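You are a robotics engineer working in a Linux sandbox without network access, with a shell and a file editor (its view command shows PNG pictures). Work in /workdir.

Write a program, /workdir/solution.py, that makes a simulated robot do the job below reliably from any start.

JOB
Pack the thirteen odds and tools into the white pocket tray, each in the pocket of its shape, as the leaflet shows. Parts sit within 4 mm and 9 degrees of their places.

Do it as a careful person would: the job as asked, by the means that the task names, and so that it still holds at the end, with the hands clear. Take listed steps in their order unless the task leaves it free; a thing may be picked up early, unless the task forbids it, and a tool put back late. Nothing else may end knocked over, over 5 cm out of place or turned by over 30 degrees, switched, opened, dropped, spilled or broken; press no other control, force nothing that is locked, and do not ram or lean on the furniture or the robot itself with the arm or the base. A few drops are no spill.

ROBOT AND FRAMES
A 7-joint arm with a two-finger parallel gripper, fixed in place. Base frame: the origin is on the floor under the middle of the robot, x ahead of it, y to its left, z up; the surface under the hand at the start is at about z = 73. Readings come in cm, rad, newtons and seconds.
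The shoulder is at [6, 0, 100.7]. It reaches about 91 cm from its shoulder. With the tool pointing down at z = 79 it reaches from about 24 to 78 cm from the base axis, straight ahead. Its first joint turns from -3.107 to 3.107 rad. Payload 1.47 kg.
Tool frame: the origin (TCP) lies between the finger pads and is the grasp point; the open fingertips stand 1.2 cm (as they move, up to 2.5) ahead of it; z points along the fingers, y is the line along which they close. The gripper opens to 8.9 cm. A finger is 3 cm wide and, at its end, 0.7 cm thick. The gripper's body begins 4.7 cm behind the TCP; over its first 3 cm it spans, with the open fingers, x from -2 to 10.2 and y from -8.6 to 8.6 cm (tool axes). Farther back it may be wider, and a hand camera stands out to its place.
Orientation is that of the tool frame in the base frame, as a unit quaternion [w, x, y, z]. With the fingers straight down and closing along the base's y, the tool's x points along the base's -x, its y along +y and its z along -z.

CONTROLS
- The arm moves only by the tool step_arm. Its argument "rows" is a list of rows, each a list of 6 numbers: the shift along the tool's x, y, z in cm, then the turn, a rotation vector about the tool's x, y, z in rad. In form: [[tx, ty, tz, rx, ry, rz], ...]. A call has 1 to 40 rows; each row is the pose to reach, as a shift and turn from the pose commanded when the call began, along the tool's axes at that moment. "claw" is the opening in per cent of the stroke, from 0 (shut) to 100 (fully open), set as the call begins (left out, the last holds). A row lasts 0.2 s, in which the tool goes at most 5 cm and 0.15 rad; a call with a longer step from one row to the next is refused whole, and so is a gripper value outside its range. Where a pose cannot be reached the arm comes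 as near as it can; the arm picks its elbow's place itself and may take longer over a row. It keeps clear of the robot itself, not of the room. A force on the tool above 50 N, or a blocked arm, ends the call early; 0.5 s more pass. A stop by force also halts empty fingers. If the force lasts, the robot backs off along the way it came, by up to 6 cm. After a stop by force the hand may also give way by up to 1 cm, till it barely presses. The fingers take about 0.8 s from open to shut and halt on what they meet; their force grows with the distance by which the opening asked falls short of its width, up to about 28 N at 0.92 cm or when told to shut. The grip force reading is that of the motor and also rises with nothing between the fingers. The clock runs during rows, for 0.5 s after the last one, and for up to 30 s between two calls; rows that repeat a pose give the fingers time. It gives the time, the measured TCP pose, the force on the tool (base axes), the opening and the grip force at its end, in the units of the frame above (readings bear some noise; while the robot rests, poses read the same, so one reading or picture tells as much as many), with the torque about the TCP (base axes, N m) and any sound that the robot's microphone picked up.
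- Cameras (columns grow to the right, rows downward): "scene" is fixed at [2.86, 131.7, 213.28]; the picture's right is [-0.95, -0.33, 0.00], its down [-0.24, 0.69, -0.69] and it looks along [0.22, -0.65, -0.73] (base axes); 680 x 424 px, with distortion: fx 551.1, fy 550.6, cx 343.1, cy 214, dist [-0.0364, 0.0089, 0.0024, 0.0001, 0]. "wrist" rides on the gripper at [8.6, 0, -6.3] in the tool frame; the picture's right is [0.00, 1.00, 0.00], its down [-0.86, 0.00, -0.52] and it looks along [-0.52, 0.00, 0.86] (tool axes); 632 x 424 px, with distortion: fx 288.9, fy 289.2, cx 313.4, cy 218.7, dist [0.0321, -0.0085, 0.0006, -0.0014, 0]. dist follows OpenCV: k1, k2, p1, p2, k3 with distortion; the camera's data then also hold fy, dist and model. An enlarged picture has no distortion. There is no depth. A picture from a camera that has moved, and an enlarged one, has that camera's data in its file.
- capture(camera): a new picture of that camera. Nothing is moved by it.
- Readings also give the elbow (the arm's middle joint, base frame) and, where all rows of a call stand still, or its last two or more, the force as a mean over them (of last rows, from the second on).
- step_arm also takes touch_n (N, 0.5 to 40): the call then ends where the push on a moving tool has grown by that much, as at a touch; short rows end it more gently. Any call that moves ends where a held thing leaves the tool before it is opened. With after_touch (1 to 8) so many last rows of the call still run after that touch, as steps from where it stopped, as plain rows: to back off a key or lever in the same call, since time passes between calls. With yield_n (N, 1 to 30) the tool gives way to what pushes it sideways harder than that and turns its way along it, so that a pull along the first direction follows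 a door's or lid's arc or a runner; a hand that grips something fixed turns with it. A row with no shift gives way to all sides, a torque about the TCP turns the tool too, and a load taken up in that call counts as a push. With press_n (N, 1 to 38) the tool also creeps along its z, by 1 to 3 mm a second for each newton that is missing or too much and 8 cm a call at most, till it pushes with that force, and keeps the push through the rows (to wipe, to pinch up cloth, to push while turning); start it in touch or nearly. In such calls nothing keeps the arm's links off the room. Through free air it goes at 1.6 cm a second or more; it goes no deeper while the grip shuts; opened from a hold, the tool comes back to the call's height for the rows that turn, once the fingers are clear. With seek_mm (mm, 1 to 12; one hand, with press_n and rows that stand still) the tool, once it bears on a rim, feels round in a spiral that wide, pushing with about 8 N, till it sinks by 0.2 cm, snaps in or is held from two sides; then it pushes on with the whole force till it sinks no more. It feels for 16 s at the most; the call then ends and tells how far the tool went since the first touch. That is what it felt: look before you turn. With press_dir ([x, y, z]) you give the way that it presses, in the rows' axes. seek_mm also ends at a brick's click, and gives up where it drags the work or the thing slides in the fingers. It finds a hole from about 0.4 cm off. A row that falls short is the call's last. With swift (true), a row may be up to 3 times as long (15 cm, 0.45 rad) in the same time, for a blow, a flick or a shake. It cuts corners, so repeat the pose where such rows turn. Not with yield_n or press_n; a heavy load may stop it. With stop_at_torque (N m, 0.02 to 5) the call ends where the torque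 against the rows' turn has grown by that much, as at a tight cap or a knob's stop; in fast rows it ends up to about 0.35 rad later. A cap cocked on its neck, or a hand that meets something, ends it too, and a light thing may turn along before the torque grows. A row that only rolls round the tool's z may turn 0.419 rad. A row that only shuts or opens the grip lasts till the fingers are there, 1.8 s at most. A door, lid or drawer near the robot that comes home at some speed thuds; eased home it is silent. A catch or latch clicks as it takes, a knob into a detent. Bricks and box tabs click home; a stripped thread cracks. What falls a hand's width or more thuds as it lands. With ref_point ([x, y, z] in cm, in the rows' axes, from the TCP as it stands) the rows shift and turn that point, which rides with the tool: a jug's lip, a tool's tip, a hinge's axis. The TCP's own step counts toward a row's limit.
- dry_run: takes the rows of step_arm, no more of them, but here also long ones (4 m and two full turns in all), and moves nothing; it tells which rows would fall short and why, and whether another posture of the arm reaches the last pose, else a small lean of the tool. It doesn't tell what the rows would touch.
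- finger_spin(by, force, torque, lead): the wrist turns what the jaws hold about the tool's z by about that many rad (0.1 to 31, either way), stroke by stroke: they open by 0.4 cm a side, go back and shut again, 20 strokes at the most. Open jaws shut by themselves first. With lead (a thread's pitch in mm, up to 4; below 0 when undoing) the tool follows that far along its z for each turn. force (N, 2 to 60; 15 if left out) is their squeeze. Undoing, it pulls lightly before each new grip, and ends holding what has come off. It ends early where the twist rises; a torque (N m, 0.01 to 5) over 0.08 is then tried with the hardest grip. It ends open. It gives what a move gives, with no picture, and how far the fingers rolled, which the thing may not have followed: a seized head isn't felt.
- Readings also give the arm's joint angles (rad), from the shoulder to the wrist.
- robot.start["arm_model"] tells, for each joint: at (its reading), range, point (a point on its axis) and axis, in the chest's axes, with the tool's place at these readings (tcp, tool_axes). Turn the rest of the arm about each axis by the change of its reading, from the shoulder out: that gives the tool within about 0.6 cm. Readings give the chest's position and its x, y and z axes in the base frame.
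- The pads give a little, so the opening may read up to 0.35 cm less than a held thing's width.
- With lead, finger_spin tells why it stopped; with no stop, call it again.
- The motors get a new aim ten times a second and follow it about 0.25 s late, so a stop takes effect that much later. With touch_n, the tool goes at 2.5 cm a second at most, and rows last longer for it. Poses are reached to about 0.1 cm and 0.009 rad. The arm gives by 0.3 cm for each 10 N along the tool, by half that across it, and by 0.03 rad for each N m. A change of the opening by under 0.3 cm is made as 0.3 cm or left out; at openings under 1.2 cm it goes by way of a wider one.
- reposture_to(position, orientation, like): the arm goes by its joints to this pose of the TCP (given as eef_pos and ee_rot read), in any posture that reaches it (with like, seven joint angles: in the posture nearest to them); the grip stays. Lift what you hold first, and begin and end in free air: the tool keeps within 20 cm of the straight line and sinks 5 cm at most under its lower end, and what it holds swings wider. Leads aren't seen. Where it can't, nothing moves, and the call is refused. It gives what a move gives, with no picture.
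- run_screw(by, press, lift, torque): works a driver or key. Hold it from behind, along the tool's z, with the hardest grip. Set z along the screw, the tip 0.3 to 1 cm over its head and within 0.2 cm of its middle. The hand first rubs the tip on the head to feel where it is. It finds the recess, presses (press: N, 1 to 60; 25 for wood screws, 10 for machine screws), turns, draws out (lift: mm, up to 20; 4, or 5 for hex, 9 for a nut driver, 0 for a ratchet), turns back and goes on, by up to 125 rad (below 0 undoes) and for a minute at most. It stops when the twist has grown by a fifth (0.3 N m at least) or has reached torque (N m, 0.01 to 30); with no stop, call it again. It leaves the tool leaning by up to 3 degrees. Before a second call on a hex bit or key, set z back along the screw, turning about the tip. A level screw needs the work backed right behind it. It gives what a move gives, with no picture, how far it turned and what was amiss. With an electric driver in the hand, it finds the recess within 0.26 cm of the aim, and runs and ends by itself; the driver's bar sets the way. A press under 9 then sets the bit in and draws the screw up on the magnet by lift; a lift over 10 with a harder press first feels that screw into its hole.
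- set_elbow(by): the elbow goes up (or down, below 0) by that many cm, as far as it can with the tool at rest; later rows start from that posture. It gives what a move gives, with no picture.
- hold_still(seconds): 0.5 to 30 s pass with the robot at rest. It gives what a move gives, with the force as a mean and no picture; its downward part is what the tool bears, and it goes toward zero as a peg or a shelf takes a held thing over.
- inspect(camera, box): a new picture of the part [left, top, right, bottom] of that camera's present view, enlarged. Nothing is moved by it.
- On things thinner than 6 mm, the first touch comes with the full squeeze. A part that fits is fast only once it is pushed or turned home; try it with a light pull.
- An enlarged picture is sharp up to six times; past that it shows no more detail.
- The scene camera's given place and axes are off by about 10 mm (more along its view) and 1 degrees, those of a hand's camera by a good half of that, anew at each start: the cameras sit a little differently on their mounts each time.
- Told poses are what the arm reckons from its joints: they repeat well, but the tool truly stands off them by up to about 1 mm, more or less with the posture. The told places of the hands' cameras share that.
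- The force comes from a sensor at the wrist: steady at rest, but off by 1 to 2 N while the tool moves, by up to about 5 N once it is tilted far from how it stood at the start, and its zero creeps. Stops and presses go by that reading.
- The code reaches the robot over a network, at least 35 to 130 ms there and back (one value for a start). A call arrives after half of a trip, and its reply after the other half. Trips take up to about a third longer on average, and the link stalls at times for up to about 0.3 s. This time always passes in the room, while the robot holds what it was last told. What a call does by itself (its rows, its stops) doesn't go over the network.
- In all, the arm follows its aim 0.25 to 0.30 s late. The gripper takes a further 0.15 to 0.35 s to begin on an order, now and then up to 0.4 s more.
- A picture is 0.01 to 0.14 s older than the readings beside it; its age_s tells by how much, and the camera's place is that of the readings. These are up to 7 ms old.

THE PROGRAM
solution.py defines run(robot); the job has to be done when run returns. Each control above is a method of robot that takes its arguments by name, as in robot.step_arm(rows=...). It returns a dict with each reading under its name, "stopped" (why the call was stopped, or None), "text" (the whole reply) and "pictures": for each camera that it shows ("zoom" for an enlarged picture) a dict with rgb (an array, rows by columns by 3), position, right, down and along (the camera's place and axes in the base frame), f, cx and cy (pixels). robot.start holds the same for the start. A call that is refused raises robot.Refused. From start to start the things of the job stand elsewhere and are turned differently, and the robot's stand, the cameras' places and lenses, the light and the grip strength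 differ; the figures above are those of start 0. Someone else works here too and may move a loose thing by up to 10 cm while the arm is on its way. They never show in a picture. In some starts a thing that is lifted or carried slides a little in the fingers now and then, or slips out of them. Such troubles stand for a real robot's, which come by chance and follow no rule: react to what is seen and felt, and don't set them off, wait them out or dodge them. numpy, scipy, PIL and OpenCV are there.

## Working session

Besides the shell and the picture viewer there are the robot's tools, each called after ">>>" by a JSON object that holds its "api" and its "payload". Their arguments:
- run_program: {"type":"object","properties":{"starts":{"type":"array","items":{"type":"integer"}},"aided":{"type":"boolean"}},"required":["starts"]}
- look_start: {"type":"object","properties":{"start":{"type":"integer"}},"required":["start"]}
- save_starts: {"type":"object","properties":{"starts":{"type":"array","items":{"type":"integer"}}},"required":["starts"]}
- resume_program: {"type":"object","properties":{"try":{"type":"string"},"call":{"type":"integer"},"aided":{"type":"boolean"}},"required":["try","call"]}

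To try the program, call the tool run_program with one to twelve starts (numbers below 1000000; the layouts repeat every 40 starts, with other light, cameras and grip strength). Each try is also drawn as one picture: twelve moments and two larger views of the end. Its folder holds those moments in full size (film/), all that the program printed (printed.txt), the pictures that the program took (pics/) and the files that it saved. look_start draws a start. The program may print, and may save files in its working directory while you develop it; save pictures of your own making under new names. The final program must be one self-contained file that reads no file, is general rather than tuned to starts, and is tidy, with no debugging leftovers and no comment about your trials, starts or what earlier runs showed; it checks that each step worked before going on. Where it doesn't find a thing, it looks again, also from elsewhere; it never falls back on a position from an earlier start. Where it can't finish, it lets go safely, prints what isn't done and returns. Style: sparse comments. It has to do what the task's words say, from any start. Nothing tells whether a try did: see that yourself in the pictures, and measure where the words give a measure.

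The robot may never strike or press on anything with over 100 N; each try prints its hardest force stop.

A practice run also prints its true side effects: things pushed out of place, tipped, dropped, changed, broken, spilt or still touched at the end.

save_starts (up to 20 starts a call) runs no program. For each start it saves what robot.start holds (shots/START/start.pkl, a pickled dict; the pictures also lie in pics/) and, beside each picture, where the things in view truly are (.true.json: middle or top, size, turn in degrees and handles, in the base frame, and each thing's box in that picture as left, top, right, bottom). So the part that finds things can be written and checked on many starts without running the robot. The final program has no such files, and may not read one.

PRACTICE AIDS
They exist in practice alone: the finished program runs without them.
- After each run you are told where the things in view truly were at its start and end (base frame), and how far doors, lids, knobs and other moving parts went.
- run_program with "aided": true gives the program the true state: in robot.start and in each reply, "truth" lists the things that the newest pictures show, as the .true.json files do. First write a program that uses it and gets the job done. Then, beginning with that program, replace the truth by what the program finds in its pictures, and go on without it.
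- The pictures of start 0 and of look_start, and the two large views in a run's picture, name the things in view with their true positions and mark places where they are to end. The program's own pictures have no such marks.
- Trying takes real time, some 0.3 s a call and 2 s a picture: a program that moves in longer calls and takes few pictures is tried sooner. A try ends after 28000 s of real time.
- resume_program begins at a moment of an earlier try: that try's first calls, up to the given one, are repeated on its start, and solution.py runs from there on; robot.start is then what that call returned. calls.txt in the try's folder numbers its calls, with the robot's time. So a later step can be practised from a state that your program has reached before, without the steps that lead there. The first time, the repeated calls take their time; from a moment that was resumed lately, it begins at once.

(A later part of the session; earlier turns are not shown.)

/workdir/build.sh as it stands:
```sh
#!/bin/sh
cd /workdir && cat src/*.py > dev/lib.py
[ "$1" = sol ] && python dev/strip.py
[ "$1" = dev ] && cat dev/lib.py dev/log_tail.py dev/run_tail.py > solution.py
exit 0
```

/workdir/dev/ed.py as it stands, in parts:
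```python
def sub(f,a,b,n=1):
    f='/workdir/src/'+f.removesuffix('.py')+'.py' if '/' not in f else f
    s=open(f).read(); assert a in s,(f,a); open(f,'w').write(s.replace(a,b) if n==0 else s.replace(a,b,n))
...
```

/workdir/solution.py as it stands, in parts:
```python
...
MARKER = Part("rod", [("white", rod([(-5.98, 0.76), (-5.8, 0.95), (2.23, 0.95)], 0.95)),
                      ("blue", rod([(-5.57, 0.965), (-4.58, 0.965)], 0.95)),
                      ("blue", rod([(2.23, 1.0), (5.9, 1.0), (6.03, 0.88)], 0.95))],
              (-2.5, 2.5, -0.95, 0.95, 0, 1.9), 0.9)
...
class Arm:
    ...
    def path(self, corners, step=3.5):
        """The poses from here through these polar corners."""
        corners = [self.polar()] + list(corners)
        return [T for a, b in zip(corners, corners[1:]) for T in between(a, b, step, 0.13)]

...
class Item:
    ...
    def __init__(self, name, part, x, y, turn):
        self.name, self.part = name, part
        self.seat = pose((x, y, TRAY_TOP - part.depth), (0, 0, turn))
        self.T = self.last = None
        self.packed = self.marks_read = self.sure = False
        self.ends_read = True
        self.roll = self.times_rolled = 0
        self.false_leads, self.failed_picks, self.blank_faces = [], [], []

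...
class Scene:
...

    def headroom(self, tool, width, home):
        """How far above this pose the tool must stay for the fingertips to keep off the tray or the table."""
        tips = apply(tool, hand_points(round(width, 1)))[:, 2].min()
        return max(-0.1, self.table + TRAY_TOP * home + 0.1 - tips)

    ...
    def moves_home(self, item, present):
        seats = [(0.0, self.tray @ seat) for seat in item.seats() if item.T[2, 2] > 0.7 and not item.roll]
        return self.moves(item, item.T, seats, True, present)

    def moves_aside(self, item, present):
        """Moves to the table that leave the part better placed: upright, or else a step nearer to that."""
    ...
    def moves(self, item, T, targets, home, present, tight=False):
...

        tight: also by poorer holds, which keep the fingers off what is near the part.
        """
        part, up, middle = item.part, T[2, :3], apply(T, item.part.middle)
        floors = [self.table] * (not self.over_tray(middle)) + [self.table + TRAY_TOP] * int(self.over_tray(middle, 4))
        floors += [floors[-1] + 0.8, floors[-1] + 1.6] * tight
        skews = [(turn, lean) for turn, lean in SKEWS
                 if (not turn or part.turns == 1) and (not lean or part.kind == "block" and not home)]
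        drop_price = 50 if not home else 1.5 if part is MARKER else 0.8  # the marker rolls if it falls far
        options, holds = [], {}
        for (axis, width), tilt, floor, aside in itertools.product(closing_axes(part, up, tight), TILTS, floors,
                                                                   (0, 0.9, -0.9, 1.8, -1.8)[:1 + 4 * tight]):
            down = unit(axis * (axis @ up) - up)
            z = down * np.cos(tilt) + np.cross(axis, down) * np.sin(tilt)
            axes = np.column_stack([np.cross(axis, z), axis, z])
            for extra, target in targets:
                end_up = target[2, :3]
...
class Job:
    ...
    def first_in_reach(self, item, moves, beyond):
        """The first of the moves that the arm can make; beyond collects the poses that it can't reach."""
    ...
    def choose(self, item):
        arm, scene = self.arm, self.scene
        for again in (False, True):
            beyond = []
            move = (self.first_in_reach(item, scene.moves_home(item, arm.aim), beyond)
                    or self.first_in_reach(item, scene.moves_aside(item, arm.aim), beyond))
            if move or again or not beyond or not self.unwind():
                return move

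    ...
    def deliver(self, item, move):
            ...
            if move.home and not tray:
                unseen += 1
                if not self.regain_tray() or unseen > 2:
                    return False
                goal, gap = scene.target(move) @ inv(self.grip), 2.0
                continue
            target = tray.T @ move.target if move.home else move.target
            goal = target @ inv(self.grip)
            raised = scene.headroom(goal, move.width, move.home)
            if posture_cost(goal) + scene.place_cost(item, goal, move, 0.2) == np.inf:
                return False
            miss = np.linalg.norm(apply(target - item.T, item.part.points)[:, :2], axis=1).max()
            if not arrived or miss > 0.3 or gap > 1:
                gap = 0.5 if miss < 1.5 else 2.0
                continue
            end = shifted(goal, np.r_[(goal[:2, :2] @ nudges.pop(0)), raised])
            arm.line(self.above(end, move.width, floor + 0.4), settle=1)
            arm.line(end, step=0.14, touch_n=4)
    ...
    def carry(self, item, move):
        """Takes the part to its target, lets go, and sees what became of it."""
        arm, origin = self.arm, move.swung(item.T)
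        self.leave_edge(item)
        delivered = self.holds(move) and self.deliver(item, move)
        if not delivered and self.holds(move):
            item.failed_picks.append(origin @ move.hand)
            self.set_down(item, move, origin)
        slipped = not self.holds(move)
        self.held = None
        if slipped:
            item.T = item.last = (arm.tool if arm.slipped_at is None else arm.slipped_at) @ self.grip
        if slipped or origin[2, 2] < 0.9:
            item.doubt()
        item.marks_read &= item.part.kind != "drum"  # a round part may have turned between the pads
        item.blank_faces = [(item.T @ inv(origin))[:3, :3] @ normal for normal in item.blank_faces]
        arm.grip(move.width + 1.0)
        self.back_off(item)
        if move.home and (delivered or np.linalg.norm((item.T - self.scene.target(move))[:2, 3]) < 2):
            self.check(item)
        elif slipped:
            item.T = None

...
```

```bash
cd /workdir && cat dev/t_roll3.py; sort -k1,1 /tmp/roll.txt | tail -100; cat dev/x_release.py; cat dev/mk.py
```

```text
"""marker: roll before the pick, in hand, and after release, with how it was lowered"""
from data import *
import os
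for run in sorted(os.listdir('runs')):
    f=f'runs/{run}/log.pkl'
    if int(run[:3])<24 or not os.path.exists(f): continue
    L=pickle.load(open(f,'rb')); cur=None
    tl=lambda e:[x['tilt'] for x in e['out'].get('truth') or () if x['name']=='blue marker']
    for i,e in enumerate(L):
        for t in e.get('trace',()):
            if t[0]=='move': cur=t[1] if t[2] else None; mv=t
            if t[0]=='gripped': gi=i
            if t[0]=='lowered' and cur=='marker' and tl(e):
                nxt=[x for x in L[i+1:i+3]]
                if 'claw' not in nxt[0]['kw']: continue
                after=[tl(x) for x in L[i:i+8] if x['call']=='capture'][0]
                print(run,'pre',tl(L[gi-1]),'grip',tl(L[gi]),'hand',tl(L[i-1]),'low',tl(e),'open',tl(nxt[0]),'after',after,'| short',t[1],'touch',int(t[2]),'raised',t[4],'lean',mv[6][3:5],'F',e['out']['force'])
024_start19 pre [0] grip [0] hand [0] low [0] open [0] after [0] | short 0.03 touch 0 raised 0.14 lean [-0.  0.] F [-0.4, -0.5, 0.1]
024_start20 pre [0] grip [0] hand [1] low [1] open [0] after [0] | short -0.01 touch 0 raised 0.17 lean [ 0.   -0.01] F [-0.1, -0.3, 0.1]
024_start29 pre [0] grip [0] hand [0] low [0] open [0] after [0] | short 0.02 touch 0 raised 0.23 lean [0. 0.] F [0.5, -0.2, 0.3]
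024_start30 pre [0] grip [0] hand [1] low [0] open [0] after [0] | short 0.05 touch 0 raised 0.2 lean [-0. -0.] F [0.1, 0.1, 0.2]
024_start33 pre [0] grip [0] hand [1] low [1] open [0] after [0] | short 0.0 touch 0 raised 0.23 lean [-0.    0.01] F [-0.1, -0.2, -0.1]
024_start39 pre [0] grip [1] hand [1] low [1] open [0] after [0] | short 0.04 touch 0 raised 0.2 lean [ 0. -0.] F [0.0, -0.1, 0.1]
026_start44 pre [90] grip [90] hand [90] low [90] open [90] after [90] | short 0.02 touch 0 raised 0.25 lean [ 0. -0.] F [0.3, -0.2, 0.0]
028_start91 pre [0] grip [0] hand [0] low [0] open [0] after [0] | short -0.02 touch 0 raised 0.14 lean [0. 0.] F [0.2, -0.1, -0.4]
032_start62 pre [0] grip [0] hand [1] low [1] open [0] after [0] | short -0.05 touch 0 raised 0.23 lean [0. 0.] F [0.3, 0.0, 0.3]
032_start64 pre [0] grip [0] hand [0] low [0] open [0] after [0] | short 0.01 touch 0 raised -0.03 lean [-0. -0.] F [-0.1, -0.3, 2.0]
032_start65 pre [0] grip [0] hand [1] low [1] open [10] after [10] | short 0.0 touch 0 raised 0.26 lean [0.01 0.  ] F [0.2, -0.1, -0.1]
032_start72 pre [0] grip [0] hand [0] low [0] open [0] after [0] | short 0.03 touch 0 raised 0.18 lean [-0.  0.] F [0.8, 0.6, -0.3]
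032_start74 pre [0] grip [0] hand [1] low [1] open [0] after [0] | short 0.05 touch 0 raised 0.12 lean [-0.  0.] F [0.3, 0.1, 0.0]
033_start100 pre [3] grip [2] hand [2] low [2] open [0] after [0] | short 0.03 touch 0 raised 0.14 lean [-0.  0.] F [-0.3, -0.1, -0.3]
033_start102 pre [0] grip [0] hand [1] low [1] open [0] after [0] | short -0.05 touch 0 raised 0.17 lean [0. 0.] F [0.4, 0.2, 0.5]
033_start103 pre [0] grip [0] hand [0] low [0] open [0] after [0] | short -0.02 touch 0 raised 0.18 lean [0. 0.] F [-0.2, 0.4, -0.4]
033_start107 pre [0] grip [0] hand [0] low [0] open [0] after [0] | short -0.01 touch 0 raised 0.19 lean [0. 0.] F [0.0, 0.2, -0.1]
033_start115 pre [0] grip [0] hand [0] low [0] open [0] after [0] | short 0.05 touch 0 raised 0.2 lean [ 0. -0.] F [-0.1, -0.6, 0.2]
033_start117 pre [0] grip [0] hand [0] low [0] open [0] after [0] | short -0.04 touch 0 raised 0.15 lean [ 0. -0.] F [0.1, -0.1, 0.0]
033_start118 pre [0] grip [0] hand [1] low [1] open [6] after [6] | short 0.04 touch 0 raised 0.23 lean [0.01 0.  ] F [0.1, 0.8, 0.3]
033_start121 pre [0] grip [0] hand [1] low [1] open [0] after [0] | short -0.01 touch 0 raised 0.12 lean [-0.  0.] F [-0.3, 0.0, -0.1]
037_start211 pre [0] grip [0] hand [0] low [0] open [0] after [0] | short 0.03 touch 0 raised 0.16 lean [0. 0.] F [-0.1, 0.3, -0.8]
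038_start130 pre [0] grip [0] hand [0] low [0] open [0] after [0] | short -0.03 touch 0 raised 0.2 lean [0.   0.01] F [0.0, 0.2, -0.1]
038_start132 pre [0] grip [0] hand [1] low [0] open [0] after [0] | short 0.0 touch 0 raised 0.25 lean [-0.  0.] F [-0.1, -0.1, 0.0]
038_start134 pre [0] grip [0] hand [0] low [0] open [0] after [0] | short -0.0 touch 0 raised 0.21 lean [-0.  0.] F [0.6, -0.1, -0.3]
038_start141 pre [0] grip [0] hand [1] low [1] open [9] after [9] | short -0.05 touch 0 raised 0.45 lean [ 0.25 -0.04] F [-0.1, 0.6, 0.1]
038_start150 pre [79] grip [79] hand [79] low [79] open [90] after [90] | short 0.04 touch 0 raised 0.16 lean [-0. -0.] F [0.2, -0.4, 0.0]
039_start143 pre [0] grip [0] hand [0] low [0] open [0] after [0] | short 0.02 touch 0 raised 0.21 lean [-0. -0.] F [-0.1, 0.4, -0.1]
039_start150 pre [0] grip [0] hand [0] low [0] open [4] after [12] | short 0.02 touch 0 raised 0.19 lean [0. 0.] F [-0.1, 0.1, 0.2]
040_start150 pre [0] grip [0] hand [1] low [1] open [0] after [0] | short 0.05 touch 0 raised 0.12 lean [-0. -0.] F [-0.2, -0.3, -0.1]
040_start44 pre [0] grip [0] hand [0] low [0] open [0] after [0] | short -0.06 touch 0 raised 0.21 lean [0. 0.] F [0.2, -0.1, 0.1]
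040_start62 pre [0] grip [0] hand [1] low [1] open [0] after [0] | short -0.03 touch 0 raised 0.18 lean [0. 0.] F [0.1, -0.3, 0.2]
040_start64 pre [0] grip [0] hand [0] low [0] open [0] after [0] | short 0.02 touch 0 raised 0.16 lean [0. 0.] F [-0.3, -0.3, -0.1]
040_start72 pre [0] grip [0] hand [1] low [1] open [0] after [0] | short -0.05 touch 0 raised 0.14 lean [-0.  0.] F [0.6, 0.5, 0.1]
040_start74 pre [0] grip [0] hand [1] low [1] open [0] after [0] | short -0.01 touch 0 raised 0.1 lean [-0.  0.] F [0.0, -0.4, 0.1]
041_start100 pre [0] grip [0] hand [0] low [0] open [0] after [0] | short 0.03 touch 0 raised 0.16 lean [ 0.   -0.01] F [-0.1, 0.0, -0.3]
041_start102 pre [0] grip [0] hand [1] low [1] open [10] after [10] | short 0.05 touch 0 raised 0.21 lean [-0. -0.] F [0.4, 0.1, 0.1]
041_start103 pre [0] grip [0] hand [0] low [0] open [1] after [1] | short 0.04 touch 0 raised 0.19 lean [-0. -0.] F [-0.2, 0.4, -0.4]
041_start107 pre [0] grip [0] hand [0] low [0] open [0] after [0] | short -0.01 touch 0 raised 0.24 lean [-0. -0.] F [-0.4, -0.3, -0.1]
041_start64 pre [0] grip [0] hand [0] low [0] open [0] after [0] | short -0.02 touch 0 raised 0.04 lean [-0. -0.] F [0.0, -0.2, -0.1]
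041_start72 pre [0] grip [0] hand [1] low [1] open [0] after [0] | short 0.02 touch 0 raised 0.16 lean [-0.  0.] F [0.9, 0.6, 0.6]
042_start100 pre [0] grip [1] hand [1] low [1] open [0] after [0] | short 0.04 touch 0 raised 0.2 lean [ 0. -0.] F [0.1, 0.1, -0.2]
042_start107 pre [0] grip [0] hand [1] low [0] open [8] after [8] | short 0.08 touch 0 raised 0.2 lean [-0. -0.] F [-0.3, 0.2, 0.0]
042_start117 pre [0] grip [0] hand [0] low [0] open [0] after [0] | short -0.01 touch 0 raised 0.17 lean [ 0. -0.] F [0.0, 0.0, 0.0]
042_start118 pre [0] grip [0] hand [0] low [0] open [0] after [0] | short 0.02 touch 0 raised 0.13 lean [0.01 0.  ] F [0.2, 0.2, 0.6]
042_start64 pre [0] grip [0] hand [1] low [1] open [10] after [13] | short -0.01 touch 0 raised 0.2 lean [-0. -0.] F [-0.1, -0.1, 0.0]
042_start72 pre [0] grip [0] hand [1] low [1] open [0] after [0] | short 0.04 touch 0 raised 0.17 lean [-0.  0.] F [1.0, 0.7, 0.0]
043_start102 pre [0] grip [0] hand [1] low [1] open [0] after [0] | short -0.04 touch 0 raised 0.15 lean [0. 0.] F [0.5, 0.0, 0.0]
043_start115 pre [0] grip [0] hand [1] low [1] open [1] after [1] | short 0.03 touch 0 raised 0.26 lean [ 0.01 -0.  ] F [-0.1, -0.1, 0.5]
043_start121 pre [0] grip [0] hand [1] low [1] open [0] after [0] | short -0.06 touch 0 raised 0.15 lean [ 0. -0.] F [-0.3, 0.2, -0.5]
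043_start44 pre [18] grip [18] hand [18] low [18] open [21] after [21] | short -0.01 touch 0 raised 0.22 lean [0.01 0.  ] F [0.1, 0.0, -0.1]
043_start65 pre [0] grip [0] hand [1] low [1] open [0] after [0] | short -0.06 touch 0 raised 0.21 lean [0.01 0.  ] F [0.2, 0.0, -0.1]
043_start74 pre [0] grip [0] hand [0] low [0] open [0] after [0] | short -0.04 touch 0 raised 0.17 lean [-0.  0.] F [0.2, -0.4, -0.2]
044_start300 pre [0] grip [0] hand [0] low [0] open [0] after [0] | short -0.03 touch 0 raised 0.22 lean [-0.   -0.01] F [0.0, 0.0, -0.1]
044_start301 pre [0] grip [0] hand [1] low [1] open [3] after [3] | short 0.01 touch 0 raised 0.38 lean [ 0.25 -0.04] F [0.0, 0.0, 0.2]
044_start302 pre [0] grip [0] hand [0] low [0] open [0] after [0] | short 0.01 touch 0 raised 0.18 lean [0. 0.] F [-0.3, -0.1, 0.0]
044_start303 pre [11] grip [10] hand [10] low [11] open [30] after [30] | short 0.06 touch 0 raised 0.44 lean [-0.25 -0.04] F [0.4, 0.2, -0.3]
044_start304 pre [0] grip [0] hand [0] low [0] open [0] after [0] | short 0.01 touch 0 raised 0.16 lean [0. 0.] F [-0.3, 0.5, -0.2]
044_start305 pre [0] grip [0] hand [0] low [0] open [0] after [0] | short 0.06 touch 0 raised 0.14 lean [0.01 0.  ] F [-0.4, -0.1, -0.3]
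047_start117 pre [0] grip [0] hand [1] low [1] open [0] after [0] | short -0.03 touch 0 raised 0.11 lean [ 0. -0.] F [0.2, 0.0, 0.1]
047_start119 pre [0] grip [0] hand [1] low [1] open [0] after [0] | short -0.0 touch 0 raised 0.09 lean [-0.  0.] F [-0.5, -0.1, -0.2]
047_start157 pre [0] grip [0] hand [0] low [0] open [0] after [0] | short 0.0 touch 0 raised 0.18 lean [ 0. -0.] F [-0.3, -0.2, -0.1]
047_start317 pre [0] grip [0] hand [0] low [0] open [0] after [0] | short -0.0 touch 0 raised 0.21 lean [-0.  0.] F [0.2, 0.1, 0.0]
048_start117 pre [0] grip [0] hand [0] low [0] open [0] after [0] | short 0.03 touch 0 raised 0.15 lean [ 0. -0.] F [0.0, 0.0, 0.0]
048_start141 pre [0] grip [0] hand [0] low [0] open [9] after [9] | short -0.06 touch 0 raised 0.42 lean [ 0.25 -0.04] F [0.0, 0.6, 0.4]
048_start197 pre [0] grip [0] hand [0] low [0] open [0] after [0] | short -0.02 touch 0 raised 0.22 lean [-0.  0.] F [0.0, 0.0, -0.4]
048_start317 pre [0] grip [0] hand [0] low [0] open [0] after [0] | short 0.02 touch 0 raised 0.21 lean [-0.  0.] F [0.1, 0.2, 0.1]
049_start157 pre [0] grip [0] hand [0] low [0] open [2] after [2] | short 0.06 touch 0 raised 0.17 lean [ 0. -0.] F [-0.2, -0.1, 0.0]
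049_start28 pre [0] grip [0] hand [0] low [0] open [5] after [5] | short 0.03 touch 0 raised 0.53 lean [0.25 0.01] F [0.2, 0.2, -0.6]
049_start36 pre [0] grip [0] hand [0] low [0] open [0] after [0] | short 0.0 touch 0 raised 0.18 lean [0. 0.] F [0.1, 0.0, 0.0]
049_start5 pre [0] grip [0] hand [0] low [0] open [0] after [0] | short -0.01 touch 0 raised 0.25 lean [0. 0.] F [0.6, 0.9, -0.1]
051_start328 pre [0] grip [0] hand [0] low [0] open [0] after [0] | short -0.05 touch 0 raised 0.19 lean [-0.  0.] F [0.0, 0.3, -0.1]
052_start208 pre [0] grip [0] hand [0] low [0] open [0] after [0] | short 0.01 touch 0 raised 0.19 lean [ 0. -0.] F [0.1, 0.4, -0.2]
052_start209 pre [0] grip [0] hand [0] low [0] open [0] after [0] | short 0.05 touch 0 raised 0.24 lean [ 0.01 -0.  ] F [-0.1, -0.1, 0.0]
052_start216 pre [0] grip [0] hand [7] low [7] open [8] after [8] | short 0.16 touch 0 raised -0.1 lean [ 0. -0.] F [-0.3, 0.2, 2.4]
052_start236 pre [0] grip [1] hand [1] low [1] open [0] after [0] | short 0.03 touch 0 raised 0.15 lean [0. 0.] F [0.0, -0.1, 0.1]
052_start328 pre [0] grip [0] hand [1] low [1] open [0] after [0] | short -0.03 touch 0 raised 0.16 lean [ 0. -0.] F [-0.2, 0.0, -0.4]
055_start335 pre [0] grip [0] hand [1] low [1] open [0] after [0] | short 0.02 touch 0 raised 0.14 lean [-0.  0.] F [-0.1, 0.3, -0.4]
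055_start339 pre [0] grip [0] hand [2] low [0] open [0] after [0] | short 0.08 touch 1 raised -0.1 lean [-0.  0.] F [0.1, -0.6, -0.2]
055_start340 pre [0] grip [2] hand [2] low [2] open [0] after [0] | short 0.02 touch 0 raised 0.25 lean [ 0.25 -0.  ] F [1.1, 0.0, 0.0]
056_start216 pre [0] grip [0] hand [2] low [1] open [0] after [0] | short 0.14 touch 1 raised 0.17 lean [ 0.   -0.01] F [0.0, 0.0, 0.6]
056_start339 pre [0] grip [0] hand [0] low [0] open [0] after [0] | short -0.02 touch 0 raised 0.17 lean [-0.  0.] F [0.3, 0.0, -0.3]
056_start340 pre [0] grip [2] hand [2] low [3] open [9] after [9] | short 0.16 touch 0 raised 0.31 lean [ 0.25 -0.  ] F [-0.1, 0.7, 2.7]
057_start216 pre [0] grip [0] hand [0] low [0] open [0] after [0] | short 0.03 touch 0 raised 0.1 lean [ 0. -0.] F [0.0, 0.3, -0.1]
057_start339 pre [0] grip [0] hand [0] low [0] open [0] after [0] | short -0.01 touch 0 raised 0.18 lean [-0.  0.] F [0.0, -0.5, -0.2]
057_start340 pre [0] grip [0] hand [1] low [1] open [10] after [10] | short 0.04 touch 0 raised 0.37 lean [ 0.24 -0.  ] F [0.5, 0.1, 0.7]


def hooks(job):
    arm, scene = job.arm, job.scene
    rng = np.random.default_rng(int(abs(job.arm.joints[0]) * 1e4))
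    item = scene.items[2]
    job.inspect = lambda: None
    pack, deliver = job.pack, job.deliver
    job.pack = lambda it: pack(it) if it is item else setattr(it, 'packed', it.T is None or True)
    ends = []

    def tilt():
        job.robot.capture(camera='wrist')
        return [t for t in _spy.truth if 'marker' in t['name']][0]['tilt']

    def again(it, move):
        ok = deliver(it, move)
        if not ok or ends:
            return ok
        end = arm.aim
        ends.append(end)
        out = {0: [], 1: []}
        for k in range(36):
            style = k % 2
            before = tilt()
            if style:
                arm.grip(arm.opening + 0.3)
            mid = arm.opening
            arm.grip(move.width + 1.0)
            out[style].append((tilt() - before, round(mid, 2)))
            arm.line(end, settle=0)
            arm.grip(0)
            off = np.r_[rng.normal(0, 0.06, 2), 0]
            arm.line(shifted(end, off + 0.9 * UP), step=0.4)
            arm.line(shifted(end, off + 0.23 * UP), step=0.14, settle=2)
            if arm.opening < 1.5:
                break
        for s in out:
            print(s, [d for d, _ in out[s]], out[s][0][1])
        return ok
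    job.deliver = again
import sys
s=''.join(open(f'/workdir/dev/{n}.py').read() for n in('lib','log_tail','run_tail'))
open('/workdir/solution.py','w').write(s.replace('#HOOKS',open(f'/workdir/dev/{sys.argv[1]}.py').read()+'\n'+'\n'.join(sys.argv[2:])+'\n\n'))
```

```bash
cd /workdir; ls runs | tail -30
```

```text
050_start328
050_start329
050_start330
050_start331
051_start328
052_start208
052_start209
052_start216
052_start236
052_start328
053_start332
053_start333
053_start334
053_start335
053_start336
053_start337
053_start338
053_start339
053_start340
053_start341
054_start340
055_start335
055_start339
055_start340
056_start216
056_start339
056_start340
057_start216
057_start339
057_start340
```

```bash
cd /workdir && cp -r src /tmp/src_v13 && cat dev/ed.py dev/run_tail.py && cat dev/judge.py | head -60
```

```text
def sub(f,a,b,n=1):
    f='/workdir/src/'+f.removesuffix('.py')+'.py' if '/' not in f else f
    s=open(f).read(); assert a in s,(f,a); open(f,'w').write(s.replace(a,b) if n==0 else s.replace(a,b,n))
def between(f,a,b,new):
    f='/workdir/src/'+f.removesuffix('.py')+'.py' if '/' not in f else f
    s=open(f).read(); i=s.index(a); j=s.index(b,i) if b else len(s); open(f,'w').write(s[:i]+new+s[j:])


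_trace = []


def trace(*a):
    _trace.append(' '.join(str(x) for x in (_spy.n, *a)))
    if LOG:
        LOG[-1].setdefault('trace', []).append(a)


def _state(job):
    s = job.scene
    return dict(tray=s.tray, leaflet=s.leaflet, items={i.name: (i.T, i.packed) for i in s.items},
                held=job.held and (job.held.name, job.grip))


def _wrap(name):
    f = getattr(Job, name)

    def g(self, *a, **k):
        before = _state(self)
        e = LOG[-1] if LOG else {}
        out = f(self, *a, **k)
        if name == 'take':
            e = LOG[-1]
        e.setdefault('steps', []).append((name, [getattr(x, 'name', None) for x in a], before, _state(self)))
        return out
    setattr(Job, name, g)


for _n in ('sight_held', 'seated', 'refresh', 'take'):
    _wrap(_n)


def hooks(job):
    pass


#HOOKS
def run(robot):
    global _spy
    import time
    np.set_printoptions(suppress=True, linewidth=200, legacy='1.25')
    _spy = _Spy(robot)
    try:
        job = Job(_spy)
        hooks(job)
        job.run()
    finally:
        _dump()
        open('trace.txt', 'w').write('\n'.join(_trace) + '\n')
        print('cpu', round(time.process_time()), 'calls', _spy.n)
"""verdict per run from the last truth seen + trace summary (aided runs)"""
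import sys,os; sys.path.insert(0,'/workdir/dev')
from data import *
def verdict(things):
    tray=tpose([t for t in things if 'tray' in t['name']][0]);bad=[];worst=0
    for name,P,x,y,turn in STEPS:
        seat=tray@pose((x,y,TRAY_TOP-P.depth),(0,0,turn));mid=apply(seat,P.middle)
        ts=[t for t in things if NAMES.get(t['name']) is P]
        if not ts: bad.append(name+' unseen');continue
        t=min(ts,key=lambda t:np.linalg.norm(t['centre']-mid));d=np.linalg.norm(t['centre']-mid)
        n=P.repeats or P.turns;a=abs(np.degrees(wrap(np.radians(t['yaw'])-heading(seat[:3,0]),2*PI/n))) if n else 0
        worst=max(worst,d)
        if d>.35 or a>8 or t['tilt']>5: bad.append(f'{name} {d:.1f}cm {a:.0f}deg tilt {t["tilt"]}')
    return bad or f'ALL IN ({worst:.2f})'
for pat in sys.argv[1:]:
  for r in sorted(map(os.path.basename,glob.glob(f'/workdir/runs/{pat}*' if '_' not in pat else f'/workdir/runs/{pat}')),key=lambda r:(r[:3],int(r.split('start')[1].split('_')[0]))):
    tr=open(f'/workdir/runs/{r}/trace.txt').read().split('\n')
    order=[]
    for l in tr:
        w=l.split()
        if len(w)>2 and w[1]=='move':
            nm=' '.join(w[2:4]) if w[2] in('fuse','first','second') else w[2]
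            if not order or order[-1]!=nm: order.append(nm)
    cnt=lambda k:sum(k in l for l in tr)
    L=pickle.load(open(f'/workdir/runs/{r}/log.pkl','rb'));th=[t for e in [e for e in L if e['call']=='capture'][-2:] for t in e['out'].get('truth') or ()]
    print(r,verdict(th) if any('tray' in t['name'] for t in th) else '-','order ok' if order==[s[0] for s in STEPS] else order,{k.strip():cnt(k) for k in('slipped',' slid ','lowered','askew','no room',' dry ','tray lost','reposture','down False',' short ') if cnt(k)},open(f'/workdir/runs/{r}/printed.txt').read().strip()[-200:].replace('\n',' | '))
```

```bash
cd /workdir && python - <<'E'
import sys; sys.path.insert(0,'dev')
from ed import *
sub('f_job','''            move = (self.first_in_reach(item, scene.moves_home(item, arm.aim), beyond)
                    or self.first_in_reach(item, scene.moves_aside(item, arm.aim), beyond))
''','''            move = self.first_in_reach(item, scene.moves_home(item, arm.aim), beyond)
            # a leaning hand has to let go higher up, and the marker rolls if it falls far
            if not move or item.part is MARKER and move.hand[2, 2] > -0.99 and not item.set_aside:
                move = self.first_in_reach(item, scene.moves_aside(item, arm.aim), beyond) or move
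''')
sub('f_job','''            raised = scene.headroom(goal, move.width, move.home)
''','''            raised = scene.headroom(goal, move.width, move.home, 0 if item.part is MARKER else 0.1)
''')
sub('f_job','''        self.held = None
        if slipped:
''','''        self.held = None
        item.set_aside |= delivered and not move.home
        if slipped:
''')
sub('e_plan','def headroom(self, tool, width, home):','def headroom(self, tool, width, home, margin=0.1):')
sub('e_plan','TRAY_TOP * home + 0.1 - tips)','TRAY_TOP * home + margin - tips)')
sub('e_plan','self.packed = self.marks_read = self.sure = False\n        self.ends_read = True','self.packed = self.marks_read = self.sure = self.set_aside = False\n        self.ends_read = True')
sub('e_plan','''1.5 if part is MARKER else 0.8  # the marker rolls if it falls far''','''1.5 if part is MARKER else 0.8''')
E
cat > dev/x_marker.py <<'E'


def hooks(job):
    item = job.scene.items[2]
    job.inspect = lambda: None
    pack = job.pack
    job.pack = lambda it: pack(it) if it is item else None
E
./build.sh && python dev/mk.py x_marker && python -c "import ast;ast.parse(open('solution.py').read())"
```

```text
(no output)
```

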